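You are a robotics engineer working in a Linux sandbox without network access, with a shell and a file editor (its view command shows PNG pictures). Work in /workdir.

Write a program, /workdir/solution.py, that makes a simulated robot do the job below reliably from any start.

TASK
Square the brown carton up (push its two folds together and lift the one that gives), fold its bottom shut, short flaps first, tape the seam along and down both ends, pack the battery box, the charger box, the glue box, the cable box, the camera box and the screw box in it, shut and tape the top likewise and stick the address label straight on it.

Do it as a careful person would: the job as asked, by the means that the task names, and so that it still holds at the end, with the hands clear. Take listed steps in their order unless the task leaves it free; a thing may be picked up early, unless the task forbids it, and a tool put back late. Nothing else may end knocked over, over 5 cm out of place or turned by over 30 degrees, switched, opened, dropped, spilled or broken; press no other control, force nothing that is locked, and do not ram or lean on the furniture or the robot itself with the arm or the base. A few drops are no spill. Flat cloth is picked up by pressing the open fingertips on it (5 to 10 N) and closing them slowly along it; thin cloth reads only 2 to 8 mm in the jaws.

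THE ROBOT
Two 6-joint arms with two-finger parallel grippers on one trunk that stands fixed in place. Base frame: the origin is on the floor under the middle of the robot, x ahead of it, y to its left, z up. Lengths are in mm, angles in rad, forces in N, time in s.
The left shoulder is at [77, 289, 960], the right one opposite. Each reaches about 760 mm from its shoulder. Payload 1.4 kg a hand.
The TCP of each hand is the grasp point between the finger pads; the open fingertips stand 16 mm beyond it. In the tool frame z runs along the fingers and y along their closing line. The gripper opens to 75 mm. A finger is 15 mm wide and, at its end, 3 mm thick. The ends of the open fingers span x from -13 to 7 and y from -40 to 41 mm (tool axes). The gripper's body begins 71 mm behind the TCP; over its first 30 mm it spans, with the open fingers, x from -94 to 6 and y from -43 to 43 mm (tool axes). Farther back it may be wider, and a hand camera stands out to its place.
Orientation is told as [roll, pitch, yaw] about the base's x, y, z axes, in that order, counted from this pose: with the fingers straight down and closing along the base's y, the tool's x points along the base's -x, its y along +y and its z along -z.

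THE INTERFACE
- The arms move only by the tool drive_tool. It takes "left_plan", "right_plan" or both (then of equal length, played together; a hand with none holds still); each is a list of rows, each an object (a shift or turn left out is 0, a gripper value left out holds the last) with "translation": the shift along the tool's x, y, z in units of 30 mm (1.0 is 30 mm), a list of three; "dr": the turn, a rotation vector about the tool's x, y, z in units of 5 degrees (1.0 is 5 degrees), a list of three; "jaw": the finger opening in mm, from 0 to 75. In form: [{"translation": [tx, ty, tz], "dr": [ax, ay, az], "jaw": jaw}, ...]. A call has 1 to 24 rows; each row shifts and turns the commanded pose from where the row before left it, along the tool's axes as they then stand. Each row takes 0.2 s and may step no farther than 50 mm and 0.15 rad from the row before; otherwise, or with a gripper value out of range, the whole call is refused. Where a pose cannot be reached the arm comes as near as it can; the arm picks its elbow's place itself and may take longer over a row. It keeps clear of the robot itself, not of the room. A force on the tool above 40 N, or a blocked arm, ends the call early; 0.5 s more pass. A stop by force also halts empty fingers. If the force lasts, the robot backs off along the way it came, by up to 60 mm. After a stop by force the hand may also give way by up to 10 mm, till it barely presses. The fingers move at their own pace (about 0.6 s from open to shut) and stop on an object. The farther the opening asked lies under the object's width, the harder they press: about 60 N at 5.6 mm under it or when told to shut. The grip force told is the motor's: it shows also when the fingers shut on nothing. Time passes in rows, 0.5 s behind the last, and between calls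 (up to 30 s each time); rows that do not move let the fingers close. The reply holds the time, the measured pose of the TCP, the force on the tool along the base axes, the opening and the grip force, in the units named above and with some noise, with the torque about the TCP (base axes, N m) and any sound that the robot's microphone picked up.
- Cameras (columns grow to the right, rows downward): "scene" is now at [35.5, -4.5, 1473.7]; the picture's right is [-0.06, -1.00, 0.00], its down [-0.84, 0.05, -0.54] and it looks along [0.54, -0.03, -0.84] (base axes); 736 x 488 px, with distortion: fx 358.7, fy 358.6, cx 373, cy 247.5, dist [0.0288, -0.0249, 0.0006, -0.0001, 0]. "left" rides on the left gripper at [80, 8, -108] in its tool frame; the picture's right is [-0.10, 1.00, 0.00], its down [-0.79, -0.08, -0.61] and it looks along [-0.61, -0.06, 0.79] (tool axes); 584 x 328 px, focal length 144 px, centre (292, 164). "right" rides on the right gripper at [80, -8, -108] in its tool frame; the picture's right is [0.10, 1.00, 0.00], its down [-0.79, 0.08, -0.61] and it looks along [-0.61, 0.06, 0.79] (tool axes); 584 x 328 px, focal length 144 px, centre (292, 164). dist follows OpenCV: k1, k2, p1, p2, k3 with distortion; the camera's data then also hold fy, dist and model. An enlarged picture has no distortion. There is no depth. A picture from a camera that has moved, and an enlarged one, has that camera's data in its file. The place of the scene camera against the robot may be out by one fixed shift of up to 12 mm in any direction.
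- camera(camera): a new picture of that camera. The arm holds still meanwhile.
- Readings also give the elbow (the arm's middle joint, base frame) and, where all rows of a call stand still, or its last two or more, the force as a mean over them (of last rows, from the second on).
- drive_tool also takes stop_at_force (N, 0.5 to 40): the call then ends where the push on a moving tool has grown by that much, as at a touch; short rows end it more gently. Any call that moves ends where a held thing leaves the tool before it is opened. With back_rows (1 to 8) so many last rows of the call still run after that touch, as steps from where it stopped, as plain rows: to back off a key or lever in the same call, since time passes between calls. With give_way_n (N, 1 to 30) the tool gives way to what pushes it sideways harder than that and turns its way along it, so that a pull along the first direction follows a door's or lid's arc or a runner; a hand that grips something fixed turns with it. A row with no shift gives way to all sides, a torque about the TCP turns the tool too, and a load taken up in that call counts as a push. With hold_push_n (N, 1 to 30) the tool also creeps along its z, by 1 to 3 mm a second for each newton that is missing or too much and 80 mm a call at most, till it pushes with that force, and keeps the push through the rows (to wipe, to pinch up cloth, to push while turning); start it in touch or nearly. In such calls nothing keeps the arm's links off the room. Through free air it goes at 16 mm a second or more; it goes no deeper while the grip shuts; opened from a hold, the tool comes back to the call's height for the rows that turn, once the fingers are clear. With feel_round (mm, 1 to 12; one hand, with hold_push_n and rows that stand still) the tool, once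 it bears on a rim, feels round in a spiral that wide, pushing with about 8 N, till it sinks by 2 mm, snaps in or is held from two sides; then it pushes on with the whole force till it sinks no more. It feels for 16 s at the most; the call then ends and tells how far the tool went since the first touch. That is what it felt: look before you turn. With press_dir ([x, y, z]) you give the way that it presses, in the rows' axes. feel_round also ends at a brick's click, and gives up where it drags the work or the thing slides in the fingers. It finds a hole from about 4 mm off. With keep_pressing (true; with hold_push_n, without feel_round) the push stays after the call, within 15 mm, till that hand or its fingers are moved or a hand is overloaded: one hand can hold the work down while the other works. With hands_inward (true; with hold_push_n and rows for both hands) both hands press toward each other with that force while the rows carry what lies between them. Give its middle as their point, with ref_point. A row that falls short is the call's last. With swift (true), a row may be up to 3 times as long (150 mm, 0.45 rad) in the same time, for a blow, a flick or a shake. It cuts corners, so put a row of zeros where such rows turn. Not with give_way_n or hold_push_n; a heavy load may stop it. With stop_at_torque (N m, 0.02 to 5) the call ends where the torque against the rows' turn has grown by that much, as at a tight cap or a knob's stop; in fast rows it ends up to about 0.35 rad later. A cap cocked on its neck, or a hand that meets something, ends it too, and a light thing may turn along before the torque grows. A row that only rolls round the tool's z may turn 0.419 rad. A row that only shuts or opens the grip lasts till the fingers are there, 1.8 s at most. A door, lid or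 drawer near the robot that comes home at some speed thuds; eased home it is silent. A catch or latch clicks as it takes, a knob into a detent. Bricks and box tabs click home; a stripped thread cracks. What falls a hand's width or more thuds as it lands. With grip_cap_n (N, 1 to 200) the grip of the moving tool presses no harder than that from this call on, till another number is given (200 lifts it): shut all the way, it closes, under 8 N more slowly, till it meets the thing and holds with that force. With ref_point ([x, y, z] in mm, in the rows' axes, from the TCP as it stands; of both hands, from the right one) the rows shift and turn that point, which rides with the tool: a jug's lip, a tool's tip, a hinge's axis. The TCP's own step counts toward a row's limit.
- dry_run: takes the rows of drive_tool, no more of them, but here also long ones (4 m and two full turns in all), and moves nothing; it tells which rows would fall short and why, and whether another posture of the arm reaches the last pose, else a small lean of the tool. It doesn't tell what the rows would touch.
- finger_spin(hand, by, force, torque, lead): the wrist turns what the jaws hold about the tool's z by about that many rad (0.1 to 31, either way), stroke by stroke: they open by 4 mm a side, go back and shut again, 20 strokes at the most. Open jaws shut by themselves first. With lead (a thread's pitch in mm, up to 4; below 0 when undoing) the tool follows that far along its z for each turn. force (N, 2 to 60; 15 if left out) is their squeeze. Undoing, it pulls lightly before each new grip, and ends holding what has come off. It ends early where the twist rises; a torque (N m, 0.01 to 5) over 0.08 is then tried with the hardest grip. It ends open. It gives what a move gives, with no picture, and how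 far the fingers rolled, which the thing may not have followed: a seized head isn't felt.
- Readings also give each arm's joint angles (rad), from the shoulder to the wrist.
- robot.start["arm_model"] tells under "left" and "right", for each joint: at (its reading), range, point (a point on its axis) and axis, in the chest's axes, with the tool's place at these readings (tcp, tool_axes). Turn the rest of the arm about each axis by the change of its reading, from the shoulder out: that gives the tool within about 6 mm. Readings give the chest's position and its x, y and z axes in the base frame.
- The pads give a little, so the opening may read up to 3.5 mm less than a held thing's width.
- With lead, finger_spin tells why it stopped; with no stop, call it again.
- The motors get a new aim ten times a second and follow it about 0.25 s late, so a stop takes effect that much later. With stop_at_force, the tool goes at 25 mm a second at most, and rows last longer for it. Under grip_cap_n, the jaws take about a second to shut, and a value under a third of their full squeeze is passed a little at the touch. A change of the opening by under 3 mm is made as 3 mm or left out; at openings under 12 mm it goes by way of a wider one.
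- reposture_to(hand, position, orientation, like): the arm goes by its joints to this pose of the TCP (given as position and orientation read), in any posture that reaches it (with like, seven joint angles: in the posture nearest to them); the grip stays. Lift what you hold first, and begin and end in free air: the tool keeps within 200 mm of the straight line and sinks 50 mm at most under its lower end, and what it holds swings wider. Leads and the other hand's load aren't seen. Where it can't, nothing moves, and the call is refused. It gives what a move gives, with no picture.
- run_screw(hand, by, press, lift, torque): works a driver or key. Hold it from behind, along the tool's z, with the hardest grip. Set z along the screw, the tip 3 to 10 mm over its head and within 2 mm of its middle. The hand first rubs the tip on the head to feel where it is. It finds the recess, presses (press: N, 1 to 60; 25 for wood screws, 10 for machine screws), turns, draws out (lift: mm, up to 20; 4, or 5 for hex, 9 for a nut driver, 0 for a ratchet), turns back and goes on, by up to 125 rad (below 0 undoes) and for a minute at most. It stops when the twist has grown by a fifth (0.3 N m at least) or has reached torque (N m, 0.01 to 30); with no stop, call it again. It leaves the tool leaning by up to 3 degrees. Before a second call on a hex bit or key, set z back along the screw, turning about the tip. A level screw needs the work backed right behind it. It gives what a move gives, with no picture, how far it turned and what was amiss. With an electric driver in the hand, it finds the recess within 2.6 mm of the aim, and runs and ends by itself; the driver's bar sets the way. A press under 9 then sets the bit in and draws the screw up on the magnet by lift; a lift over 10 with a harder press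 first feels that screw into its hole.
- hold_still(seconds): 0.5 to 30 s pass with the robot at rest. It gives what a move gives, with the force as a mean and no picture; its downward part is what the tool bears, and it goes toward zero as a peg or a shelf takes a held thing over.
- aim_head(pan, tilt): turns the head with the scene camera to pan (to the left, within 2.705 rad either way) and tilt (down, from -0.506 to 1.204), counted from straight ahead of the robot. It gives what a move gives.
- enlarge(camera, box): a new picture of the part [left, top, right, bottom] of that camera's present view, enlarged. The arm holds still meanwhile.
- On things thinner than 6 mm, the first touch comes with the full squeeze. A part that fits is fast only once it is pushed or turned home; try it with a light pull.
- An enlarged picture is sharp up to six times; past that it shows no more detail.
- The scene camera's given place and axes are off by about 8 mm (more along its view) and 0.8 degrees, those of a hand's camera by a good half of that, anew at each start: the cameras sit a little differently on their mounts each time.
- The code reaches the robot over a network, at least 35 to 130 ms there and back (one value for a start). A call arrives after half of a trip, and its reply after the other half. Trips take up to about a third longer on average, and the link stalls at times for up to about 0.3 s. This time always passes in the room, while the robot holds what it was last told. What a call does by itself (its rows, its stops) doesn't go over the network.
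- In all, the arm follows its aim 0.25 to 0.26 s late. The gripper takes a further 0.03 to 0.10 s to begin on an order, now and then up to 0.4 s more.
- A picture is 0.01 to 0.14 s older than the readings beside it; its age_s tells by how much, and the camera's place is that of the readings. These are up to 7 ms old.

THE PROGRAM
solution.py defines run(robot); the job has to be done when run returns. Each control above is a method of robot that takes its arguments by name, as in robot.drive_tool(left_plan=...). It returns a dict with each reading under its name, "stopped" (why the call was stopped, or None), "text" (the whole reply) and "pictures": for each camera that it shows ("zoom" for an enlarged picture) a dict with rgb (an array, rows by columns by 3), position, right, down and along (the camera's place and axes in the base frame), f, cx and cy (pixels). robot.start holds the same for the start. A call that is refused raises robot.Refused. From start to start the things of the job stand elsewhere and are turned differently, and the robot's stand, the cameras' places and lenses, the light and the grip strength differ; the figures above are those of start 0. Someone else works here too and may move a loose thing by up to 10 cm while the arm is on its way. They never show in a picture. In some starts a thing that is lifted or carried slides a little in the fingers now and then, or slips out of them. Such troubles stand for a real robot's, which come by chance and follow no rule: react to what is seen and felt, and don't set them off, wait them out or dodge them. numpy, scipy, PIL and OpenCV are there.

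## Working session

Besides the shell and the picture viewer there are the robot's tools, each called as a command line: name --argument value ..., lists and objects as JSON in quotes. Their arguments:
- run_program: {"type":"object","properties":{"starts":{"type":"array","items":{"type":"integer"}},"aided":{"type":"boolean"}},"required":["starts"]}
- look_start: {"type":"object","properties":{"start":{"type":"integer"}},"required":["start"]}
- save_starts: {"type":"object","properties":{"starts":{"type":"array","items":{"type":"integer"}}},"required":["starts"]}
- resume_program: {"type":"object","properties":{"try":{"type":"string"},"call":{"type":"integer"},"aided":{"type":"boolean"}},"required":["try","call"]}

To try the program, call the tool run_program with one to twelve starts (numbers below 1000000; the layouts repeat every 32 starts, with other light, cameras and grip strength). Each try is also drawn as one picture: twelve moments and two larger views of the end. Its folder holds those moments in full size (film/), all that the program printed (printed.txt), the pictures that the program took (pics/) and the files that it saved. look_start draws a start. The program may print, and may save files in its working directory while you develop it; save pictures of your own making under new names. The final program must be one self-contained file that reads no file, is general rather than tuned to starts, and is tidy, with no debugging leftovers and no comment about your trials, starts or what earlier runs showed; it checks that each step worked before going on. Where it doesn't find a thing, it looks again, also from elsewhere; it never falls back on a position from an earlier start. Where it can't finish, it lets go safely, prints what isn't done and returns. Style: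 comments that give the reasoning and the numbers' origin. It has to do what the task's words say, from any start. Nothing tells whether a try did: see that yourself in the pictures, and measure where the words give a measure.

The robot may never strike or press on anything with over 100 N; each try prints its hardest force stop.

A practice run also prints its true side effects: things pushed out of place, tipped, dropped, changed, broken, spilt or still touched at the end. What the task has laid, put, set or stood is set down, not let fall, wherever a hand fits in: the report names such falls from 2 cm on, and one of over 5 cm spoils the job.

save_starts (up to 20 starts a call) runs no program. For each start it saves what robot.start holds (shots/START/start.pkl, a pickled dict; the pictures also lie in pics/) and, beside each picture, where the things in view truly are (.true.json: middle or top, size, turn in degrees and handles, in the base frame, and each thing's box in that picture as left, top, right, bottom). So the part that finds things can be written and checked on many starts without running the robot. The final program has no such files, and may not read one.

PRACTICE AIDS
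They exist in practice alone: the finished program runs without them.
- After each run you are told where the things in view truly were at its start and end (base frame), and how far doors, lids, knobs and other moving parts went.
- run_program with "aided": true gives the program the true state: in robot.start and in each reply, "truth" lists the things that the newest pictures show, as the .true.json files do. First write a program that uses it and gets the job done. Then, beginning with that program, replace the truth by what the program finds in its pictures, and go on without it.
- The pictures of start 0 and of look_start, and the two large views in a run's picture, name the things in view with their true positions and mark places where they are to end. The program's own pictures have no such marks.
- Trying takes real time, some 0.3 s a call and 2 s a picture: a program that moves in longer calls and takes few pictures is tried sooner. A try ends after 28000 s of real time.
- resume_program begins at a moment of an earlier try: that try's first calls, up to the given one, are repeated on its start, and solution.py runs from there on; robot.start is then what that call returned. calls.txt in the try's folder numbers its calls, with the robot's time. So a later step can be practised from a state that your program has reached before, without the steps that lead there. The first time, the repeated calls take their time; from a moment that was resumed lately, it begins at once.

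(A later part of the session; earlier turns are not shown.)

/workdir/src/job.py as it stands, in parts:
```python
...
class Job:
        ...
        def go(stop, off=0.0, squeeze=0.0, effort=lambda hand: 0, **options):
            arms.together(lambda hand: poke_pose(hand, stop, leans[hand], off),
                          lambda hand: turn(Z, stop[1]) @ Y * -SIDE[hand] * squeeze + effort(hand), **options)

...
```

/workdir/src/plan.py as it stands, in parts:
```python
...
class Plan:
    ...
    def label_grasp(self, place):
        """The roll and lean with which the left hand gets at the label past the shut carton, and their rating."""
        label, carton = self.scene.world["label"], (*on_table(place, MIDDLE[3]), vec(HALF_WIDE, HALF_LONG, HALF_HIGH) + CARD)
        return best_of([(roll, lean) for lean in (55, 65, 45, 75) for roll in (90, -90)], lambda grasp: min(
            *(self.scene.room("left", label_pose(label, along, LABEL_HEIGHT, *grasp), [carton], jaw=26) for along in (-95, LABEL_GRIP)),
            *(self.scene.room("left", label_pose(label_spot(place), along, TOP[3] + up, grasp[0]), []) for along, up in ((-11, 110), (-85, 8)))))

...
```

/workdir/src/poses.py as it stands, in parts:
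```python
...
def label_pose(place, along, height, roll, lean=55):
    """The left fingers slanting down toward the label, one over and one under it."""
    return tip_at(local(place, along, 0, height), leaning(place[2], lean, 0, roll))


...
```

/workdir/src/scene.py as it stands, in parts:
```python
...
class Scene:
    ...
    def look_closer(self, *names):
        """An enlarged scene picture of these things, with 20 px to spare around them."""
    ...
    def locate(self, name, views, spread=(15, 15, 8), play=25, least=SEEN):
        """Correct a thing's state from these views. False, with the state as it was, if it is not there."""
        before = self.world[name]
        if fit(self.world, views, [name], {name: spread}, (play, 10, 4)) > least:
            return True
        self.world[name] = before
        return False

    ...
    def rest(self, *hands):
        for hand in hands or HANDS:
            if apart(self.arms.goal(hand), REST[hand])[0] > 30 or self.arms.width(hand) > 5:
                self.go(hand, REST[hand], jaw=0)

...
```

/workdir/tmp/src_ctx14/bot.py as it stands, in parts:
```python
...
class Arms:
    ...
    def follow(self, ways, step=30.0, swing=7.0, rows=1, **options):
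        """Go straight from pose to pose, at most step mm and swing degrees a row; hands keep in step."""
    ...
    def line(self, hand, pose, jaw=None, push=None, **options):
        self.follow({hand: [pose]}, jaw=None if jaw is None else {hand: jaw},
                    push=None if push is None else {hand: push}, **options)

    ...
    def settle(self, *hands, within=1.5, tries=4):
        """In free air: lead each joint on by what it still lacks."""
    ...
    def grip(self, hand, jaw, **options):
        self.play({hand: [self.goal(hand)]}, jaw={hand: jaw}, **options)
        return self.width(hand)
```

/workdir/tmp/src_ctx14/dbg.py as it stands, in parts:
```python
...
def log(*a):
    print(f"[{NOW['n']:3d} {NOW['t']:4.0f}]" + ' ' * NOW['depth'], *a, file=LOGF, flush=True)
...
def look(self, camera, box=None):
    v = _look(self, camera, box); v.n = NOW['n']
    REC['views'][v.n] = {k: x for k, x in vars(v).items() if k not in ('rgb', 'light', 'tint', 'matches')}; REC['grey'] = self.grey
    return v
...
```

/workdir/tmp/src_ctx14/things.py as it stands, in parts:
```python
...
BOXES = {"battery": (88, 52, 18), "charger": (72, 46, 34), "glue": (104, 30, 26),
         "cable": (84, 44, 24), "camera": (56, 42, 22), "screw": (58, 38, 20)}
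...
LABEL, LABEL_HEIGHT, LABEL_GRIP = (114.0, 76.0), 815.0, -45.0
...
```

View /workdir/tmp/t.png

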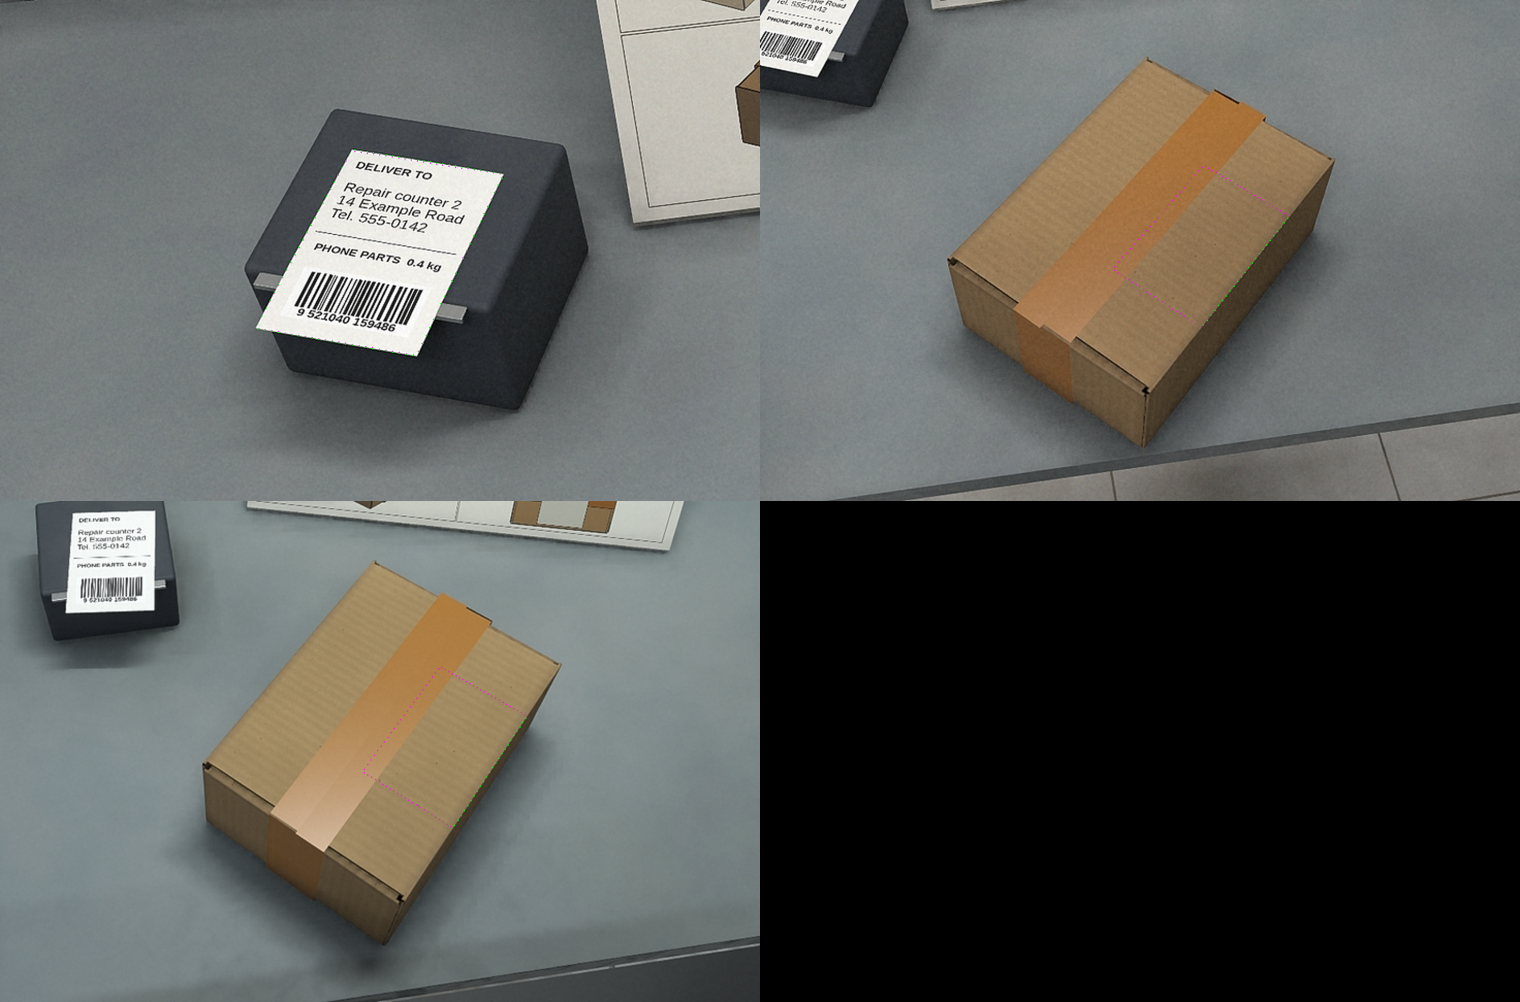

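```bash
cd /workdir; sed -n 120,150p src/plan.py; sed -n 1,106p src/things.py
```

```text
            between = min(between, gap_between(pinning, arm_balls("right", pose, 22)) - 25, gap_between(pinning, balls_of("gun", compose(pose, held))) + 10)
        covered = np.vstack([footprint((*place[:2], yaw), (-92, 92), (-126, 150)) for yaw in (0, place[2] / 2, place[2])])
        return covered, min(self.support(place, 65), between / 12), poses()

    def packing_needs(self, place):
        def poses():
            yield from self.folding(place, TOP[3])
            yield "left", entry_pose(place, 24), (0, 0, 0), EMPTY
            for name in BOXES:
                yield "left", packing_pose(place, name, grasps_for(name, upright=True)[0]), (0, 0, 0), EMPTY
        return footprint(place, (-92, 92), (-126, 126)), self.support(place, 40), poses()

    def label_grasp(self, place):
        """The roll and lean with which the left hand gets at the label past the shut carton, and their rating."""
        label, carton = self.scene.world["label"], (*on_table(place, MIDDLE[3]), vec(HALF_WIDE, HALF_LONG, HALF_HIGH) + CARD)
        return best_of([(roll, lean) for lean in (55, 65, 45, 75) for roll in (90, -90)], lambda grasp: min(
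            *(self.scene.room("left", label_pose(label, along, LABEL_HEIGHT, *grasp), [carton], jaw=26) for along in (-95, LABEL_GRIP)),
            *(self.scene.room("left", label_pose(label_spot(place), along, TOP[3] + up, grasp[0]), []) for along, up in ((-11, 110), (-85, 8)))))

    def labelling_needs(self, place):
        def poses():
            yield "right", dab_pose(label_spot(place), -42, 22), (0, 0, -4), EMPTY
            yield "right", dab_pose(label_spot(place), 42, 22, 40), (0, 0, 0), EMPTY
            yield from self.poking(moving_way(self.taping, place, 3))
        return footprint(place, (-92, 92), (-126, 126)), min(self.support(place, 65), self.label_grasp(place)[1]), poses()

    def drag_route(self, start):
        """Where the flat carton is dragged to: straight to the squaring place, or by way of one other."""
        end, blocks = self.squaring, self.fixtures + STAND
        if distance(start, end) < 1:
            return []


# ---------------------------------------------------------------- the things' shapes

CORNERS = np.array(list(itertools.product((0, 1), repeat=3)), float)
# Length, width and height, in the order of packing.
BOXES = {"battery": (88, 52, 18), "charger": (72, 46, 34), "glue": (104, 30, 26),
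         "cable": (84, 44, 24), "camera": (56, 42, 22), "screw": (58, 38, 20)}
# The carton: half its inner length and width, half a wall's height, flap length and card thickness.
HALF_LONG, HALF_WIDE, HALF_HIGH, FLAP, CARD = 120.0, 85.0, 51.0, 86.0, 3.6
# Height of the walls' middle when it rests on a long wall, the open top flaps, the other wall, the bottom.
MIDDLE = TABLE + vec(HALF_WIDE + CARD, HALF_HIGH + FLAP - 1, HALF_WIDE + CARD, HALF_HIGH + 1.5)
# Height of the shut flaps when the carton is upside down, and when it is upright.
TOP = {tipped: MIDDLE[tipped] + HALF_HIGH + 3 for tipped in (1, 3)}
WALLS, TIPPED = 3, 12
CARTON_WEIGHT, BOX_WEIGHT = 1.5, 0.8
BOARD, BOARD_LEAN = (420.0, 297.0), 25.0
# The label juts 24 mm from its feeder; the fingertips take the first 12.
LABEL, LABEL_HEIGHT, LABEL_GRIP = (114.0, 76.0), 815.0, -45.0
# The tape gun, seen from above with the handle toward -x, from the middle of its bounding box.
ROLL, ROLL_RADIUS, HUB_RADIUS, ROLLER, HANDLE_Y = vec(36.5, 10, 0), 53.5, 37.0, vec(142.5, -49, 0), -17.0
GUN_HEIGHT, GUN_WEIGHT, GUN_BALANCE = TABLE + 29, 4.4, vec(20, 0, 0)
# Where the fingers hold it, in its own frame. Only with the camera toward the gun's head does the arm reach the whole seam.
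CARRY_POINT = vec(-70, HANDLE_Y, 0)
TAPE_GRIP = vec(-55, HANDLE_Y, 0), leaning(0, 0, 0, 180)


def block(low, high):
    return np.asarray(low, float) + CORNERS * np.subtract(high, low)


def on_table(state, height):
    """The pose of a thing whose state begins with x, y and yaw."""
    return vec(state[0], state[1], height), turn(Z, state[2])


def placed(parts, pose):
    return [part @ pose[1].T + pose[0] for part in parts]


def material_of(box):
    return "white" if box == "charger" else box


def box_shape(name, state):
    """The white box shows against the table by its bright top alone, the others by their colour."""
    (length, width, height), material = BOXES[name], material_of(name)
    foot = height if material == "white" else 0
    part = block((-length / 2, -width / 2, foot), (length / 2, width / 2, height))
    return [(material, p) for p in placed([part], on_table(state, TABLE))]


def label_shape(state):
    """The state is x, y, yaw and height."""
    half = vec(*LABEL, 0) / 2
    return [("white", p) for p in placed([block(-half, half)], on_table(state, state[3]))]


def board_shape(state):
    half = BOARD[0] / 2
    foot, K = on_table(state, TABLE)
    return [("white", p) for p in placed([block((0, -half, 0), (3, half, BOARD[1]))], (foot, K @ turn(Y, BOARD_LEAN)))]


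def gun_shape(pose):
    ring = np.array([(cos(a), sin(a), 0) for a in range(0, 360, 12)])
    roll, hub = np.vstack([ROLL + ROLL_RADIUS * ring + z * Z for z in (-24.5, 24.5)]), ROLL + HUB_RADIUS * ring + 24.5 * Z
    handle = block((-150, HANDLE_Y - 9.6, -16), (-22, HANDLE_Y + 9.6, 13.5))
    return list(zip(("tape", "red", "red"), placed([roll, hub, handle], pose)))


def finger_shape(pose):
    """The shut fingers as their own camera sees them: half widths along the tool's z, on the side toward it."""
    rungs = np.array([[(7, y, z), (7, -y, z)] for y, z in ((1.2, 10.1), (6.2, -16.5), (22.9, -56.7))])
    return [("black", p) for p in placed([np.vstack(rungs[:2]), np.vstack(rungs[1:])], pose)]


def carton_shape(state):
    """The state is x, y, yaw, the angle of the walls (0 flat, 90 square) and the flaps' angles (0 open,
    90 shut): left, back, right and front at the bottom, then at the top. The carton begins lying on its
    front wall, bottom toward -x; the last entry tells how often it has been tipped away from the robot."""
    tipped = round(state[TIPPED])
    lean = 2 * HALF_WIDE * vec(0, -cos(state[3]), sin(state[3]))
    hinges = [vec(0, HALF_LONG, -HALF_WIDE), vec(0, HALF_LONG, -HALF_WIDE) + lean,
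              vec(0, -HALF_LONG, -HALF_WIDE) + lean, vec(0, -HALF_LONG, -HALF_WIDE)]
    parts = []
    for side in range(4):
        start, run = hinges[side], hinges[(side + 1) % 4] - hinges[side]
        along = unit(run)
        out, high = np.cross(along, X), HALF_HIGH - (4 if side % 2 == 0 else 0)
        parts.append(start - high * X + CORNERS @ [2 * high * X, run, CARD * out])
        for end, angle in ((-1, state[4 + side]), (1, state[8 + side])):
            edge, face = end * cos(angle) * X - sin(angle) * out, end * sin(angle) * X + cos(angle) * out
            root = start + 3 * along + end * high * X + CARD / 2 * (out - face)
            parts.append(root + CORNERS @ [FLAP * edge, run - 6 * along, CARD * face])
    middle, K = on_table(state, MIDDLE[tipped])
    return [("card", p) for p in placed(parts, (middle, K @ turn(Y, 90 * tipped)))]


@functools.lru_cache(64)
def shape_of(name, *state):
    if name in BOXES:
        return box_shape(name, state)
    if name == "gun":
        return gun_shape(on_table(state, GUN_HEIGHT))
    return {"carton": carton_shape, "label": label_shape, "board": board_shape}[name](state)
```

```bash
cd /workdir && cat src/bot.py | sed -n 1,221p
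```

```text
class Failed(Exception):
    """A step could not be done; the text says which."""


def blend(a, b, t):
    return a[0] + (b[0] - a[0]) * t, a[1] @ from_rotvec(rotvec(a[1].T @ b[1]) * t)


def apart(a, b):
    """Distance (mm) and angle (degrees) between two poses."""
    return float(np.linalg.norm(a[0] - b[0])), math.degrees(np.linalg.norm(rotvec(a[1].T @ b[1])))


# Each joint is a spring (N m per rad) with dry friction (the lag in rad at which it starts to move).
STIFFNESS = vec(80, 80, 80, 10, 10, 10)
EMPTY = np.zeros((0, 4))
TRIM_LIMIT = vec(20, 30, 30, 60, 60, 60) / 1000


def stiction(q):
    """The shoulder's friction grows with the load, that is with how far out the wrist is."""
    out = UPPER * math.sin(q[1]) + FORE * math.sin(q[1] + q[2] - FORE_BEND)
    return vec(4.5, 3.5 + 0.029 * abs(out), 9, 10, 9, 8) / 1000


class Arm:
    """One arm's wanted pose, and the command that makes the soft joints arrive there."""

    def __init__(self, hand, reply):
        self.hand = hand
        self.push = np.zeros(3)
        self.load = (0.0, np.zeros(3))
        self.point, self.carried = TIP, EMPTY
        self.zero, self.base = np.zeros(6), np.zeros(3)
        self.longest_lead = 78.0
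        self.restart(reply)

    def place(self, q):
        """Where the tool truly is at these joint readings."""
        p, R = pose_for(self.hand, q + self.zero)
        return p + self.base, R

    def joints(self, p, R):
        """The joint readings at which the tool truly has this pose."""
        q = joints_for(self.hand, p - self.base, R)
        return None if q is None else q - self.zero

    def calibrate(self, error):
        self.zero, self.base = np.radians(error[:6]), error[6:].copy()
        self.goal = self.place(self.q)

    def restart(self, reply):
        self.sent = read_pose(reply, self.hand)
        self.q = read_joints(reply, self.hand)
        self.goal = self.place(self.q)
        self.drag, self.trim, self.push = np.zeros(6), np.zeros((2, 6)), np.zeros(3)

    def lever(self, q, point):
        """Joint torques per newton along x, y and z at this point of the tool frame."""
        J = jacobian(self.hand, q)
        return J[:3].T + np.cross(J[3:].T, pose_for(self.hand, q)[1] @ point / 1000)

    def bend(self, q, push):
        """How far each joint's spring is wound up by the load and by a push at the working point. The robot takes an
        arm for blocked that stays 0.25 rad or 100 mm behind its command, so the push is kept a good way below that."""
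        wound = self.lever(q, self.load[1])[:, 2] * self.load[0] / STIFFNESS if self.load[0] else np.zeros(6)
        if np.any(push):
            pushing = self.lever(q, self.point) @ push / STIFFNESS
            wound += pushing / max(1, np.abs(pushing).max() / 0.18, apart(pose_for(self.hand, q), pose_for(self.hand, q + pushing))[0] / self.longest_lead)
        return wound

    def lead(self):
        """How far each joint's command runs ahead for friction; trim corrects it for either way."""
        return self.drag * stiction(self.q) + (self.trim[0] * (1 - self.drag) + self.trim[1] * (1 + self.drag)) / 2

    def command(self, pose, push):
        q = self.joints(*pose)
        if q is None:
            raise Failed(f"the {self.hand} hand cannot reach {np.round(pose[0])}")
        self.drag = np.clip(self.drag + (q - self.q) / 0.003, -1, 1)
        self.goal, self.q, self.push = pose, q, push
        return pose_for(self.hand, np.clip(q + self.lead() + self.bend(q, push), LOW + 0.004, HIGH - 0.004))


class Arms:
    """Both arms, driven through absolute poses (position, orientation matrix) in the base frame."""

    def __init__(self, robot):
        self.robot = robot
        self.reply = robot.start
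        self.arm = {h: Arm(h, robot.start) for h in HANDS}

    def start_afresh(self):
        """The rows count from the commanded pose, which a stop leaves only roughly known. A move by the joints to
        where the hand is (a little off, if that is too near the robot's stand) makes it known again."""
        for hand, arm in self.arm.items():
            p, R = read_pose(self.reply, hand)
            for away in (0, 15, 40):
                with contextlib.suppress(self.robot.Refused):
                    self.reply = self.robot.reposture_to(hand=hand, position=(p + away * unit(X + Z)).tolist(),
                                                         orientation=self.reply[hand + "_orientation"], like=self.reply[hand + "_joint angles"])
                    p = p + away * unit(X + Z)
                    break
            arm.restart(self.reply)
            arm.sent = p, R

    def pose(self, hand):
        return self.arm[hand].place(read_joints(self.reply, hand))

    def reach(self, hand, pose):
        return slack(self.arm[hand].joints(*pose))

    def goal(self, hand):
        return self.arm[hand].goal

    def width(self, hand):
        return float(self.reply[hand + "_width"])

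    def lag(self, hand):
        """How far the working point is short of its goal."""
        return self.spot(hand, self.goal(hand)) - self.spot(hand)

    def play(self, paths, jaw=None, push=None, **options):
        """One pose a row for each hand, while the push (N) ramps to the given one."""
        count = len(next(iter(paths.values())))
        ramps = {h: (self.arm[h].push, np.array((push or {}).get(h, self.arm[h].push), float)) for h in paths}
        commands = [{h: self.arm[h].sent for h in paths}]
        for i in range(count):
            a = commands[-1]
            b = {h: self.arm[h].command(paths[h][i], f0 + (f1 - f0) * (i + 1) / count) for h, (f0, f1) in ramps.items()}
            # A row may be 50 mm and 8.6 degrees at most.
            n = max(1, *(math.ceil(max(d / 48, t / 8.4)) for d, t in (apart(a[h], b[h]) for h in paths)))
            commands += [{h: blend(a[h], b[h], (k + 1) / n) for h in paths} for k in range(n)]
        for first in range(0, len(commands) - 1, 24):
            self.send(commands[first:first + 25], jaw or {}, options)

    def send(self, commands, jaw, options):
        """One call, from the first of these commands through the others."""
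        plans = {}
        for hand in commands[0]:
            steps = [compose(inverse(a[hand]), b[hand]) for a, b in zip(commands, commands[1:])]
            plans[hand + "_plan"] = [{"translation": (p / 30).tolist(), "dr": (np.degrees(rotvec(R)) / 5).tolist()} for p, R in steps]
            if hand in jaw:
                plans[hand + "_plan"][0]["jaw"] = float(jaw[hand])
            self.arm[hand].sent = commands[-1][hand]
        self.reply = self.robot.drive_tool(**plans, **options)
        trouble = self.reply["stopped"] or " ".join(str(value) for key, value in self.reply.items() if "out of reach" in key)
        if trouble:
            for hand in commands[0]:
                if "blocked" in trouble and hand in trouble:
                    self.arm[hand].longest_lead -= 5
            self.start_afresh()
            raise Failed(f"a move was cut short ({trouble})")

    def follow(self, ways, step=30.0, swing=7.0, rows=1, **options):
        """Go straight from pose to pose, at most step mm and swing degrees a row; hands keep in step."""
        paths = {h: [] for h in ways}
        last = {h: self.goal(h) for h in ways}
        for i in range(len(next(iter(ways.values())))):
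            n = max(rows, *(math.ceil(max(d / step, t / swing) - 1e-6) for d, t in (apart(last[h], w[i]) for h, w in ways.items())))
            for h, w in ways.items():
                paths[h] += [blend(last[h], w[i], (k + 1) / n) for k in range(n)]
                last[h] = w[i]
        self.play(paths, **options)

    def line(self, hand, pose, jaw=None, push=None, **options):
        self.follow({hand: [pose]}, jaw=None if jaw is None else {hand: jaw},
                    push=None if push is None else {hand: push}, **options)

    def together(self, pose_of, push_of=None, **options):
        """Both hands go straight to their poses; pose and push are functions of the hand."""
        self.follow(both(lambda hand: [pose_of(hand)]), push=push_of and both(push_of), **options)

    def shift(self, hand, by, **options):
        self.line(hand, shifted(self.goal(hand), by), **options)

    def arc(self, hand, stops, pace=1.0):
        """The poses, a row apart, as the joints turn evenly from one of these joint readings to the next."""
        path = []
        for a, b in zip(stops, stops[1:]):
            for n in itertools.count(max(1, int(np.abs(b - a).max() / 0.15))):
                leg = [self.arm[hand].place(a + (b - a) * k / n) for k in range(n + 1)]
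                if all(d < 38 * pace and t < 7.2 * pace for d, t in map(apart, leg, leg[1:])):
                    break
            path += leg[1:]
        return path

    def settle(self, *hands, within=1.5, tries=4):
        """In free air: lead each joint on by what it still lacks."""
        for _ in range(tries):
            off = [h for h in hands if np.any(np.array(apart(self.pose(h), self.goal(h))) > (within, max(0.6, within / 2)))]
            if not off:
                return
            for hand in off:
                arm = self.arm[hand]
                lack = arm.q - read_joints(self.reply, hand)
                lack[np.abs(lack) < (0.0015, 0.0015, 0.0015, 0.003, 0.003, 0.005)] = 0
                arm.trim = np.clip(arm.trim + lack * np.array([arm.drag < -0.9, arm.drag > 0.9]), -TRIM_LIMIT, TRIM_LIMIT)
                arm.drag = np.where(lack != 0, np.sign(lack), arm.drag)
            self.play({h: [self.goal(h)] for h in off})

    def spot(self, hand, pose=None):
        """Where the working point (fingertip, roller) is, now or at the given pose."""
        p, R = pose or self.pose(hand)
        return p + R @ self.arm[hand].point

    def bear(self, hand, pose, push, **options):
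        """Press down on something. The goal then goes to the height at which the hand has come to rest, so that it
        presses with just that push."""
        self.line(hand, pose, push=push, **options)
        for _ in range(2):
            self.shift(hand, -np.clip(self.lag(hand)[2], -8, 8) * Z, rows=2)

    def hold(self, seconds):
        self.reply = self.robot.hold_still(seconds=seconds)

    def grip(self, hand, jaw, **options):
        self.play({hand: [self.goal(hand)]}, jaw={hand: jaw}, **options)
        return self.width(hand)
```

```bash
cd /workdir && cat src/see.py; grep -n 'TIP\b\|TIP_CORNER' src/core.py; sed -n 795,830p runs/094_start18/log.txt | cut -c1-10 >/dev/null; grep -n -A75 '> take_label' runs/094_start18/log.txt | grep -A16 'w26' | head -24 | cut -c1-120
```

```text
# ---------------------------------------------------------------- seeing

# Share of red and of blue in each material, after dividing by the table's grey; that takes out the
# camera's colour cast and the light. The white things are told by their brightness instead.
TINTS = {"card": (0.29, -0.29), "battery": (-0.19, -0.08), "glue": (0.03, 0.23), "cable": (-0.33, 0.39),
         "camera": (0.68, -0.37), "screw": (0.43, -0.58), "red": (0.72, -0.39), "tape": (0.5, -0.46)}

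# How large the unknown errors may be (mm, degrees). The scene camera: shift and turn. An arm: the zeros
# of its joints and a shift. A hand's camera: shift and turn on its mount.
ERRORS = {"scene": vec(12, 12, 12, 0.8, 0.8, 0.8),
          **{hand: vec(0.4, 0.4, 0.7, 2.5, 1.3, 2, 10, 4, 3) for hand in HANDS},
          **{hand + " camera": vec(3, 3, 7, 0.3, 0.3, 0.3) for hand in HANDS}}


def moved(pose, error):
    """A pose shifted and turned along its own axes."""
    return pose[0] + pose[1] @ error[:3], pose[1] @ from_rotvec(np.radians(error[3:]))


def gun_in_hand(slip):
    """The gun's pose in the tool frame, after it has slipped so much from the taping grip."""
    return compose(moved((np.zeros(3), np.eye(3)), slip), inverse(TAPE_GRIP))


def lookup(image, pixels):
    """The image between its pixels (whose middles lie at half numbers); NaN outside."""
    flat = (pixels.reshape(-1, pixels.shape[-2], 2) - 0.5).astype(np.float32)
    found = cv2.remap(image, flat[..., 0], flat[..., 1], cv2.INTER_LINEAR, borderValue=(np.nan,) * 4)
    return found.reshape(pixels.shape[:-1] + image.shape[2:])


class View:
    """One picture, and where things fall in it. world holds the states of things and the errors."""

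    def __init__(self, picture, camera, reading):
        self.name, self.rgb = camera, picture["rgb"].astype(np.float32)
        self.pose = np.array(picture["position"]), np.column_stack([picture[k] for k in ("right", "down", "along")])
        self.focal, self.centre = vec(picture["f"], picture.get("fy", picture["f"])), vec(picture["cx"], picture["cy"])
        self.dist = picture.get("dist", np.zeros(5))
        self.q = {hand: read_joints(reading, hand) for hand in HANDS}
        if camera in HANDS:
            p, R = read_pose(reading, camera)
            self.mount = R.T @ (self.pose[0] - p), R.T @ self.pose[1]

    def camera(self, world):
        if self.name not in HANDS:
            return moved(self.pose, world["scene"])
        return moved(compose(self.tool(self.name, world), self.mount), world[self.name + " camera"])

    def tool(self, hand, world):
        p, R = pose_for(hand, self.q[hand] + np.radians(world[hand][:6]))
        return p + world[hand][6:], R

    def shape(self, name, world):
        if name == "fingers":
            return finger_shape(self.tool(self.name, world))
        if name == "slip":
            return gun_shape(compose(self.tool("right", world), gun_in_hand(world["slip"])))
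        return shape_of(name, *world[name])

    def pixels(self, points, world):
        """NaN for points behind the lens."""
        p, axes = self.camera(world)
        seen = (points - p) @ axes
        flat = seen[..., :2] / np.where(seen[..., 2:] > 15, seen[..., 2:], np.nan)
        k1, k2, p1, p2, k3 = self.dist
        r2 = np.minimum((flat ** 2).sum(-1, keepdims=True), 2.0)
        skew = 2 * (flat @ vec(p2, p1))[..., None] * flat + r2 * vec(p2, p1)
        return (flat * (1 + r2 * (k1 + r2 * (k2 + r2 * k3))) + skew) * self.focal + self.centre

    def table_grey(self, world):
        """The commonest colour among the nearly neutral ones where the table must be."""
        spots = np.array([[(x, y, TABLE) for x in range(360, 700, 8)] for y in range(-560, 320, 8)])
        colours = lookup(self.rgb, np.nan_to_num(self.pixels(spots, world), nan=-9)).reshape(-1, 3)
        colours = colours[np.ptp(colours, axis=1) < 0.25 * colours.mean(1)]
        grey = np.median(colours, axis=0)
        return np.median(colours[np.abs(colours / grey - 1).max(1) < 0.3], axis=0)

    def balance(self, grey):
        relative = cv2.GaussianBlur(self.rgb, (0, 0), 0.6) / grey.astype(np.float32)
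        self.light = relative.mean(2)
        self.tint = (relative[..., ::2] - self.light[..., None]) / (self.light[..., None] + 0.02)
        self.matches = {}

    def hide(self, balls, world):
        """Leave out what these balls cover."""
        p, axes = self.camera(world)
        radii = (balls[:, 3] + 8) * self.focal[0] / ((balls[:, :3] - p) @ axes[:, 2])
        cover = np.zeros(self.light.shape, np.uint8)
        for middle, radius in zip(self.pixels(balls[:, :3], world), radii):
            if np.all(np.abs(middle) < 5000):
                cv2.circle(cover, tuple(map(int, middle)), int(radius), 1, -1)
        self.light[cover > 0] = self.tint[cover > 0] = np.nan

    def match(self, material):
        """1 where the picture has that material's colour, 0 on the table; NaN on the black gripper."""
        if material not in self.matches:
            if material == "red":
                # Red and blue together are short of green: that tells the gun's hub from its orange roll.
                like = np.clip((self.tint.sum(2) - 0.07) / 0.2, 0, 1) * (self.tint[..., 0] > 0.2)
                like[self.light < 0.27] = np.nan
            elif material in TINTS:
                tint = np.float32(TINTS[material])
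                like = np.clip(1 - np.linalg.norm(self.tint - tint, axis=2) / np.linalg.norm(tint), 0, 0.8) / 0.8
                like[self.light < 0.27] = np.nan
            elif material == "black":
                like = np.clip((0.85 - self.light) / 0.5, 0, 1)
            else:
                # White is about 1.6 times as bright as what lies round it, in a shadow too.
                like = np.log(np.clip(self.light, 0.5, 2)) / math.log(1.6)
            self.matches[material] = like.astype(np.float32)
        return self.matches[material]

    def likeliest(self, material):
        """Its match, but only where no material of a truly different colour fits better."""
        if material == "white":
            return np.clip((self.light - 1.1) / 0.45, 0, 1) * (np.linalg.norm(self.tint, axis=2) < 0.2)
        off = {other: np.linalg.norm(self.tint - np.float32(tint), axis=2) for other, tint in TINTS.items()}
        return np.nan_to_num(self.match(material)) * (off[material] < np.min(list(off.values()), axis=0) + 0.04)

    def outline(self, shape, world):
        """Points on the silhouette of a shape made of convex parts: their weights on the shape's corners,
        their pixels, the outward normals and the part that each belongs to."""
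        corners = self.pixels(np.vstack([points for _, points in shape]), world)
        cover, rows, first = np.zeros(self.rgb.shape[:2], np.uint8), [], 0
        materials = [material for material, _ in shape]
        for part, (material, points) in enumerate(shape):
            own = corners[first:first + len(points)]
            if np.all(np.abs(own) < 5000):
                hull = first + cv2.convexHull(own.astype(np.float32), returnPoints=False)[:, 0]
                cv2.fillConvexPoly(cover, np.round((corners[hull] - 0.5) * 16).astype(np.int32), 1 + materials.index(material), shift=4)
                for a, b in zip(hull, np.roll(hull, -1)):
                    step = corners[b] - corners[a]
                    count = min(int(np.linalg.norm(step) / 3), 24)
                    rows += [(a, b, (k + 0.5) / count, *unit(vec(step[1], -step[0])), part) for k in range(count)]
            first += len(points)
        rows = np.array(rows).reshape(-1, 6)
        mix = np.eye(first)[rows[:, 0].astype(int)] * (1 - rows[:, 2:3]) + np.eye(first)[rows[:, 1].astype(int)] * rows[:, 2:3]
        at, normal = self.pixels(mix @ np.vstack([points for _, points in shape]), world), rows[:, 3:5]
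        part = rows[:, 5].astype(int)
        outside = lookup(cover.astype(np.float32), (at + 2.5 * normal)[None])[0] if len(rows) else np.zeros(0)
        free = np.abs(outside - [1 + materials.index(materials[k]) for k in part]) > 0.9
        return mix[free], at[free], normal[free], part[free]

    def contrast(self, shape, part, at, normal):
        """How much more like its part's material the picture is just inside each point than just outside."""
        found = np.full(at.shape[:-1], np.nan, np.float32)
        for material in {material for material, _ in shape}:
            own = np.array([shape[k][0] == material for k in part], bool)
            if own.any():
                image, here, across = self.match(material), at[:, own], normal[own]
                found[:, own] = sum(lookup(image, here - d * across) - lookup(image, here + d * across) for d in (0.7, 1.8)) / 2
        return found

    def edges(self, shape, world, play):
        """Where the silhouette truly is: shifted as a whole by up to play mm, then point by point across.
        Gives the corner weights, normals and pixels of the points found, and how many could be expected."""
        mix, at, normal, part = self.outline(shape, world)
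        if len(at) < 8:
            return mix[:0], normal[:0], at[:0], len(at)
        p, axes = self.camera(world)
        reach_px = min(play * self.focal[0] / max((shape[0][1].mean(0) - p) @ axes[:, 2], 60), 90)
        if reach_px > 4:
            steps = np.linspace(-reach_px, reach_px, 2 * int(reach_px / 2) + 1)
            shifts, few = np.array(list(itertools.product(steps, steps))), slice(None, None, 1 + len(at) // 120)
            score = np.nan_to_num(self.contrast(shape, part[few], at[few] + shifts[:, None], normal[few])).mean(1)
            at = at + shifts[np.argmax(score * (1 - 0.15 * np.linalg.norm(shifts, axis=1) / reach_px))]
        across = np.arange(-1, 1.01, 1 / 12) * np.clip(reach_px / 2, 3, 12)
        strength = self.contrast(shape, part, at + across[:, None, None] * normal, normal)
        lit, strength = np.isfinite(strength[len(across) // 2]), np.nan_to_num(strength)
        best = strength.argmax(0)
        peak = np.maximum(strength - 0.6 * strength.max(0), 0) * (np.abs(across[:, None] - across[best]) < 2.5)
        good = (strength.max(0) > 0.3) & (best > 0) & (best < len(across) - 1)
        offset = (across @ peak)[good] / peak.sum(0)[good]
        return mix[good], normal[good], at[good] + offset[:, None] * normal[good], max(np.sum(lit | good), len(at) / 3)


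def fit(world, views, names, free, plays):
    """Adjust the free entries of world, each within about the given spreads, till the named shapes' silhouettes
    lie on the pictures' edges; once for each of the narrowing plays. Gives the share of the outline in view that
    was found."""
    spread = np.concatenate([np.pad(free[key], (0, len(world[key]) - len(free[key]))) for key in free])
    expected = np.concatenate([world[key] * (key not in ERRORS) for key in free])
    state = np.concatenate([world[key] for key in free])
    cuts, loose = np.cumsum([len(world[key]) for key in free])[:-1], np.flatnonzero(spread)

    def shapes(view, world):
        return [view.shape(name, world) for name in names if name != "fingers" or view.name in HANDS]

    def misses(state):
        trial = {**world, **dict(zip(free, np.split(state, cuts)))}
        corners = [np.vstack([points for _, points in sum(shapes(view, trial), [])]) for view in views]
        return np.concatenate([((view.pixels(mix @ own, trial) - at) * normal).sum(1)
                               for view, own, (mix, normal, at) in zip(views, corners, targets)])

    for play in plays:
        found = [[view.edges(shape, world, play) for shape in shapes(view, world)] for view in views]
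        targets = [(block_diag(*[f[0] for f in row]), *(np.vstack([f[k] for f in row]) for k in (1, 2))) for row in found]
        if sum(len(at) for _, _, at in targets) < 8:
            return 0.0
        for _ in range(3):
            miss = np.nan_to_num(misses(state), nan=99.0)
            slopes = np.nan_to_num([(misses(state + np.eye(len(state))[k] * 0.01) - miss) * 100 * spread[k] for k in loose]).T
            # Neighbouring points err together, so each counts as if it were 3 px unsure; outliers fade out.
            weight = 1 / (1 + (miss / max(0.7, 2 * np.median(np.abs(miss)))) ** 2) / 3 ** 2
            slopes = np.where(miss[:, None] == 99.0, 0, slopes)
            pull = slopes.T @ (weight * miss) + (state - expected)[loose] / spread[loose]
            state[loose] -= spread[loose] * np.linalg.solve(slopes.T @ (weight[:, None] * slopes) + np.eye(len(loose)), pull)
        world.update(zip(free, np.split(state.copy(), cuts)))
    return float(np.sum(np.abs(miss) < 2) / sum(f[3] for row in found for f in row))
78:TIP, TIP_CORNER = vec(-3, 0, 16), vec(7, 0, 16)
928-[796 1445]   m24 l:[514  92 833] lag[-24 -67  -8] P[0 0 0] w26 
929-[797 1446]   m2 l:[488  24 825] lag[1 0 0] P[0 0 0] w26 
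930-[798 1447]   m2 l:[509  26 816] lag[ 1 -1 -1] P[0 0 0] w26 
931-[799 1449]   m5 l:[539  25 815] lag[1 0 0] P[0 0 0] w26 
932-[800 1450]   m1 l:[535  29 813] lag[ 5 -4  2] P[0 0 0] w0 
933-[801 1456]   m24 l:[450  26 938] lag[-10  -2  27] P[0 0 0] w0 
934-[802 1457]   m4 l:[439  25 963] lag[ 1 -1  2] P[0 0 0] w0 
935-[803 1460]  m11 l:[ 343 -201  957] lag[ 2 -3 -1] P[0 0 0] w0 
936-[804 1461]  m1 l:[ 344 -202  936] lag[ 2 -2 -1] P[0 0 0] w0 
937-[805 1461]  m1 l:[ 343 -199  923] lag[ 3 -4 11] P[0 0 0] w0 
938-[806 1462]  m1 l:[ 348 -203  934] lag[-2 -1  0] P[0 0 0] w0 
939-[807 1463]  m1 l:[ 347 -204  940] lag[-1  0 -5] P[0 0 0] w0 
940-[808 1464]  m1 l:[ 346 -203  937] lag[ 0 -1 -2] P[0 0 0] w0 
941-[809 1468]  m17 l:[ 324 -184  853] lag[-1  2 -2] P[0 0 0] w0 
942-[810 1471]  m11 r:[ 389 -239  887] lag[-6 -1  0] P[0 0 0] w0 
943-[811 1472]  m2 r:[ 389 -239  859] lag[-5 -2  0] P[0 0 0] w0 
944-[812 1473]  m3 r:[ 389 -242  844] lag[-6  1  3] P[ 0  0 -4] w0 
945-[813 1474]  m1 l:[ 324 -183  851] lag[0 1 0] P[0 0 0] w14 
946-[814 1477]  m9 l:[ 294 -153  855] lag[-1  1  0] P[0 0 0] w14 
947-[815 1478]  m2 r:[ 388 -240  858] lag[-5  0  1] P[0 0 0] w0 
```

```bash
cd /workdir && cat > tmp/x_l.py <<'E'
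def label_test(self):
    arms, scene, plan = self.arms, self.scene, self.plan
    scene.rest()
    scene.locate("label", [scene.look_closer("label")], (8, 8, 3))
    place, grasp = self.world["label"], plan.label_grasp(plan.taping)[0]
    log('GRASP', grasp, place)
    def shots():
        scene.look('left'); scene.look_closer('label')
    scene.go("left", label_pose(place, -95, LABEL_HEIGHT + 10, *grasp), jaw=26, but=['carton', *BOXES])
    arms.line("left", label_pose(place, -75, LABEL_HEIGHT, *grasp), step=12)
    arms.settle("left"); shots()
    arms.line("left", label_pose(place, LABEL_GRIP, LABEL_HEIGHT, *grasp), step=6)
    arms.settle("left", tries=2); shots()
    arms.grip("left", 0); shots()
    arms.follow({"left": [label_pose(place, LABEL_GRIP - back, LABEL_HEIGHT + up, *grasp) for back, up in ((10, 8), (30, 25))]}, step=7); shots()
    arms.follow({"left": [label_pose(place, LABEL_GRIP - back, LABEL_HEIGHT + up, *grasp) for back, up in ((60, 60), (100, 150))]}, step=7); shots()
Job.steps = lambda self: [("look round", self.look_round), ("label", lambda: label_test(self))]
Job.return_gun = Job.free_hands = lambda self: None
E
./mk.sh src/dbg.py tmp/x_l.py
```

```text
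(no output)
```

run_program --starts '[17,18,22]' --aided true

```text
start 17: the program ran to its end; ended at 104 s after 63 calls; force stops 0; side effects: order label is still touched; picture: runs/095_start17/film.png
truly, at the start (base frame, mm): battery box middle [440.0, 125.0, 749.0], turned -5.0 degrees; brown carton inside top [478.0, -110.0, 828.0], turned -105.0 degrees; charger box middle [372.0, 358.0, 757.0], turned 110.0 degrees; glue box middle [646.0, 340.0, 753.0], turned 147.0 degrees; cable box middle [500.0, 373.0, 752.0], turned -43.0 degrees; camera box middle [488.0, 252.0, 751.0], turned -101.0 degrees; screw box middle [588.0, 140.0, 750.0], turned -66.0 degrees; address label middle [699.0, 165.0, 815.0], turned -111.0 degrees; brown carton front bottom flap middle [431.0, -97.0, 742.0], turned to 0.0 degrees (shut 90.0, open 0.0); brown carton left bottom flap middle [444.0, -64.0, 749.0], turned to 0.0 degrees (shut 90.0, open 0.0); brown carton back bottom flap middle [385.0, -261.0, 752.0], turned to 0.0 degrees (shut 90.0, open 0.0); brown carton left wall middle [530.0, -88.0, 749.0], turned to 2.0 degrees (shut 90.0, open 0.0); brown carton back wall middle [476.0, -286.0, 752.0], turned to 178.0 degrees (shut 90.0, open 0.0); brown carton left top flap middle [617.0, -112.0, 749.0], turned to 0.0 degrees (shut 90.0, open 0.0); brown carton back top flap middle [566.0, -311.0, 752.0], turned to 0.0 degrees (shut 90.0, open 0.0); label feeder middle [723.0, 156.0, 777.0], turned -111.0 degrees
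truly, at the end (base frame, mm): brown carton middle [521.0, -122.0, 742.0], turned -105.0 degrees; battery box middle [440.0, 125.0, 749.0], turned -5.0 degrees; brown carton inside top [478.0, -110.0, 828.0], turned -105.0 degrees; charger box middle [372.0, 358.0, 757.0], turned 110.0 degrees; glue box middle [646.0, 340.0, 753.0], turned 147.0 degrees; cable box middle [500.0, 373.0, 752.0], turned -43.0 degrees; camera box middle [488.0, 252.0, 751.0], turned -101.0 degrees; screw box middle [588.0, 140.0, 750.0], turned -66.0 degrees; address label middle [593.0, 200.0, 930.0], turned -113.0 degrees; label feeder middle [723.0, 156.0, 777.0], turned -110.0 degrees; brown carton left bottom flap middle [444.0, -64.0, 749.0], turned to 0.0 degrees (shut 90.0, open 0.0); brown carton left wall middle [530.0, -88.0, 749.0], turned to 2.0 degrees (shut 90.0, open 0.0); brown carton left top flap middle [617.0, -112.0, 749.0], turned to 0.0 degrees (shut 90.0, open 0.0); brown carton front bottom flap middle [431.0, -97.0, 742.0], turned to 0.0 degrees (shut 90.0, open 0.0); brown carton right bottom flap middle [380.0, -296.0, 745.0], turned to -0.0 degrees (shut 90.0, open 0.0); brown carton front top flap middle [612.0, -147.0, 742.0], turned to 0.0 degrees (shut 90.0, open 0.0)
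truly, parts that move: brown carton front bottom flap turns from 90 (shut) to 0 (open) degrees: 0 at the start, 0 to 0 on the way, 0 at the end; brown carton left bottom flap turns from 90 (shut) to 0 (open) degrees: 0 at the start, 0 to 0 on the way, 0 at the end; brown carton back bottom flap turns from 90 (shut) to 0 (open) degrees: 0 at the start, 0 to 0 on the way, 0 at the end; brown carton left wall turns from 90 (shut) to 0 (open) degrees: 2 at the start, 2 to 2 on the way, 2 at the end; brown carton back wall turns from 90 (shut) to 0 (open) degrees: 178 at the start, 178 to 178 on the way, 178 at the end; brown carton left top flap turns from 90 (shut) to 0 (open) degrees: 0 at the start, 0 to 0 on the way, 0 at the end; brown carton back top flap turns from 90 (shut) to 0 (open) degrees: 0 at the start, 0 to 0 on the way, 0 at the end; brown carton right bottom flap turns from 90 (shut) to 0 (open) degrees: -0 at the start, -0 to -0 on the way, -0 at the end
The parcel is packed, taped and labelled.

start 18: the program ran to its end; ended at 107 s after 62 calls; force stops 0; side effects: order label is still touched; picture: runs/095_start18/film.png
truly, at the start (base frame, mm): brown carton middle [364.0, -332.0, 742.0], turned -91.0 degrees; battery box middle [304.0, -118.0, 749.0], turned 38.0 degrees; brown carton inside top [320.0, -331.0, 828.0], turned -91.0 degrees; charger box middle [377.0, 21.0, 757.0], turned 16.0 degrees; glue box middle [275.0, 40.0, 753.0], turned 54.0 degrees; cable box middle [442.0, -74.0, 752.0], turned -14.0 degrees; camera box middle [328.0, 143.0, 751.0], turned 112.0 degrees; screw box middle [482.0, 42.0, 750.0], turned -46.0 degrees; address label middle [581.0, 20.0, 815.0], turned -90.0 degrees;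 brown carton left bottom flap middle [275.0, -295.0, 749.0], turned to 0.0 degrees (shut 90.0, open 0.0); brown carton front bottom flap middle [271.0, -330.0, 742.0], turned to 0.0 degrees (shut 90.0, open 0.0); brown carton left wall middle [365.0, -297.0, 749.0], turned to 2.0 degrees (shut 90.0, open 0.0); brown carton left top flap middle [455.0, -299.0, 749.0], turned to 0.0 degrees (shut 90.0, open 0.0); brown carton front top flap middle [458.0, -335.0, 742.0], turned to 0.0 degrees (shut 90.0, open 0.0); brown carton back bottom flap middle [267.0, -500.0, 752.0], turned to 0.0 degrees (shut 90.0, open 0.0); brown carton back wall middle [360.0, -502.0, 752.0], turned to 178.0 degrees (shut 90.0, open 0.0)
truly, at the end (base frame, mm): brown carton middle [364.0, -332.0, 742.0], turned -91.0 degrees; battery box middle [304.0, -118.0, 749.0], turned 38.0 degrees; brown carton inside top [320.0, -331.0, 828.0], turned -91.0 degrees; charger box middle [377.0, 21.0, 757.0], turned 16.0 degrees; glue box middle [275.0, 40.0, 753.0], turned 54.0 degrees; cable box middle [442.0, -74.0, 752.0], turned -14.0 degrees; camera box middle [328.0, 143.0, 751.0], turned 112.0 degrees; screw box middle [482.0, 42.0, 750.0], turned -46.0 degrees; address label middle [471.0, 22.0, 938.0], turned -90.0 degrees; label feeder middle [607.0, 20.0, 777.0], turned -90.0 degrees; brown carton back bottom flap middle [267.0, -500.0, 752.0], turned to 0.0 degrees (shut 90.0, open 0.0); brown carton back wall middle [360.0, -502.0, 752.0], turned to 178.0 degrees (shut 90.0, open 0.0); brown carton front bottom flap middle [271.0, -330.0, 742.0], turned to 0.0 degrees (shut 90.0, open 0.0); brown carton left bottom flap middle [275.0, -295.0, 749.0], turned to 0.0 degrees (shut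 90.0, open 0.0); brown carton left top flap middle [455.0, -299.0, 749.0], turned to 0.0 degrees (shut 90.0, open 0.0); brown carton left wall middle [365.0, -297.0, 749.0], turned to 2.0 degrees (shut 90.0, open 0.0)
truly, parts that move: brown carton left bottom flap turns from 90 (shut) to 0 (open) degrees: 0 at the start, 0 to 0 on the way, 0 at the end; brown carton front bottom flap turns from 90 (shut) to 0 (open) degrees: 0 at the start, 0 to 0 on the way, 0 at the end; brown carton left wall turns from 90 (shut) to 0 (open) degrees: 2 at the start, 2 to 2 on the way, 2 at the end; brown carton left top flap turns from 90 (shut) to 0 (open) degrees: 0 at the start, 0 to 0 on the way, 0 at the end; brown carton front top flap turns from 90 (shut) to 0 (open) degrees: 0 at the start, 0 to 0 on the way, 0 at the end; brown carton back bottom flap turns from 90 (shut) to 0 (open) degrees: 0 at the start, 0 to 0 on the way, 0 at the end; brown carton back wall turns from 90 (shut) to 0 (open) degrees: 178 at the start, 178 to 178 on the way, 178 at the end; brown carton back top flap turns from 90 (shut) to 0 (open) degrees: 0 at the start, 0 to 0 on the way, 0 at the end
The parcel is packed, taped and labelled.

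start 22: the program ran to its end; ended at 103 s after 62 calls; force stops 0; side effects: order label is still touched; picture: runs/095_start22/film.png
truly, at the start (base frame, mm): brown carton middle [406.0, -47.0, 742.0], turned -84.0 degrees; battery box middle [335.0, 135.0, 749.0], turned 2.0 degrees; brown carton inside top [362.0, -52.0, 828.0], turned -84.0 degrees; charger box middle [294.0, 380.0, 757.0], turned -99.0 degrees; glue box middle [314.0, 270.0, 753.0], turned 29.0 degrees; cable box middle [465.0, 135.0, 752.0], turned -2.0 degrees; camera box middle [558.0, 332.0, 751.0], turned -69.0 degrees; screw box middle [432.0, 246.0, 750.0], turned -150.0 degrees; address label middle [615.0, 200.0, 815.0], turned -90.0 degrees; brown carton left bottom flap middle [313.0, -22.0, 749.0], turned to 0.0 degrees (shut 90.0, open 0.0); brown carton front bottom flap middle [313.0, -58.0, 742.0], turned to 0.0 degrees (shut 90.0, open 0.0); brown carton left wall middle [402.0, -12.0, 749.0], turned to 2.0 degrees (shut 90.0, open 0.0); brown carton back bottom flap middle [331.0, -226.0, 752.0], turned to 0.0 degrees (shut 90.0, open 0.0); brown carton left top flap middle [491.0, -2.0, 749.0], turned to 0.0 degrees (shut 90.0, open 0.0); brown carton back wall middle [425.0, -216.0, 752.0], turned to 178.0 degrees (shut 90.0, open 0.0); brown carton back top flap middle [518.0, -206.0, 752.0], turned to 0.0 degrees (shut 90.0, open 0.0)
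truly, at the end (base frame, mm): brown carton middle [406.0, -47.0, 742.0], turned -84.0 degrees; battery box middle [335.0, 135.0, 749.0], turned 2.0 degrees; brown carton inside top [362.0, -52.0, 828.0], turned -84.0 degrees; charger box middle [294.0, 380.0, 757.0], turned -99.0 degrees; glue box middle [314.0, 270.0, 753.0], turned 29.0 degrees; cable box middle [465.0, 135.0, 752.0], turned -2.0 degrees; camera box middle [558.0, 332.0, 751.0], turned -69.0 degrees; screw box middle [432.0, 246.0, 750.0], turned -150.0 degrees; address label middle [502.0, 196.0, 935.0], turned -90.0 degrees; label feeder middle [641.0, 200.0, 777.0], turned -90.0 degrees; brown carton left top flap middle [491.0, -2.0, 749.0], turned to 0.0 degrees (shut 90.0, open 0.0); brown carton left wall middle [402.0, -12.0, 749.0], turned to 2.0 degrees (shut 90.0, open 0.0); brown carton front top flap middle [499.0, -37.0, 742.0], turned to 0.0 degrees (shut 90.0, open 0.0); brown carton left bottom flap middle [313.0, -22.0, 749.0], turned to 0.0 degrees (shut 90.0, open 0.0); brown carton front bottom flap middle [313.0, -58.0, 742.0], turned to 0.0 degrees (shut 90.0, open 0.0); red tape gun middle [449.0, -523.0, 769.0], turned 5.0 degrees
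truly, parts that move: brown carton left bottom flap turns from 90 (shut) to 0 (open) degrees: 0 at the start, 0 to 0 on the way, 0 at the end; brown carton front bottom flap turns from 90 (shut) to 0 (open) degrees: 0 at the start, 0 to 0 on the way, 0 at the end; brown carton left wall turns from 90 (shut) to 0 (open) degrees: 2 at the start, 2 to 2 on the way, 2 at the end; brown carton back bottom flap turns from 90 (shut) to 0 (open) degrees: 0 at the start, 0 to 0 on the way, 0 at the end; brown carton left top flap turns from 90 (shut) to 0 (open) degrees: 0 at the start, 0 to 0 on the way, 0 at the end; brown carton back wall turns from 90 (shut) to 0 (open) degrees: 178 at the start, 178 to 178 on the way, 178 at the end; brown carton back top flap turns from 90 (shut) to 0 (open) degrees: 0 at the start, 0 to 0 on the way, 0 at the end; brown carton front top flap turns from 90 (shut) to 0 (open) degrees: 0 at the start, 0 to 0 on the way, 0 at the end
The parcel is packed, taped and labelled.
```

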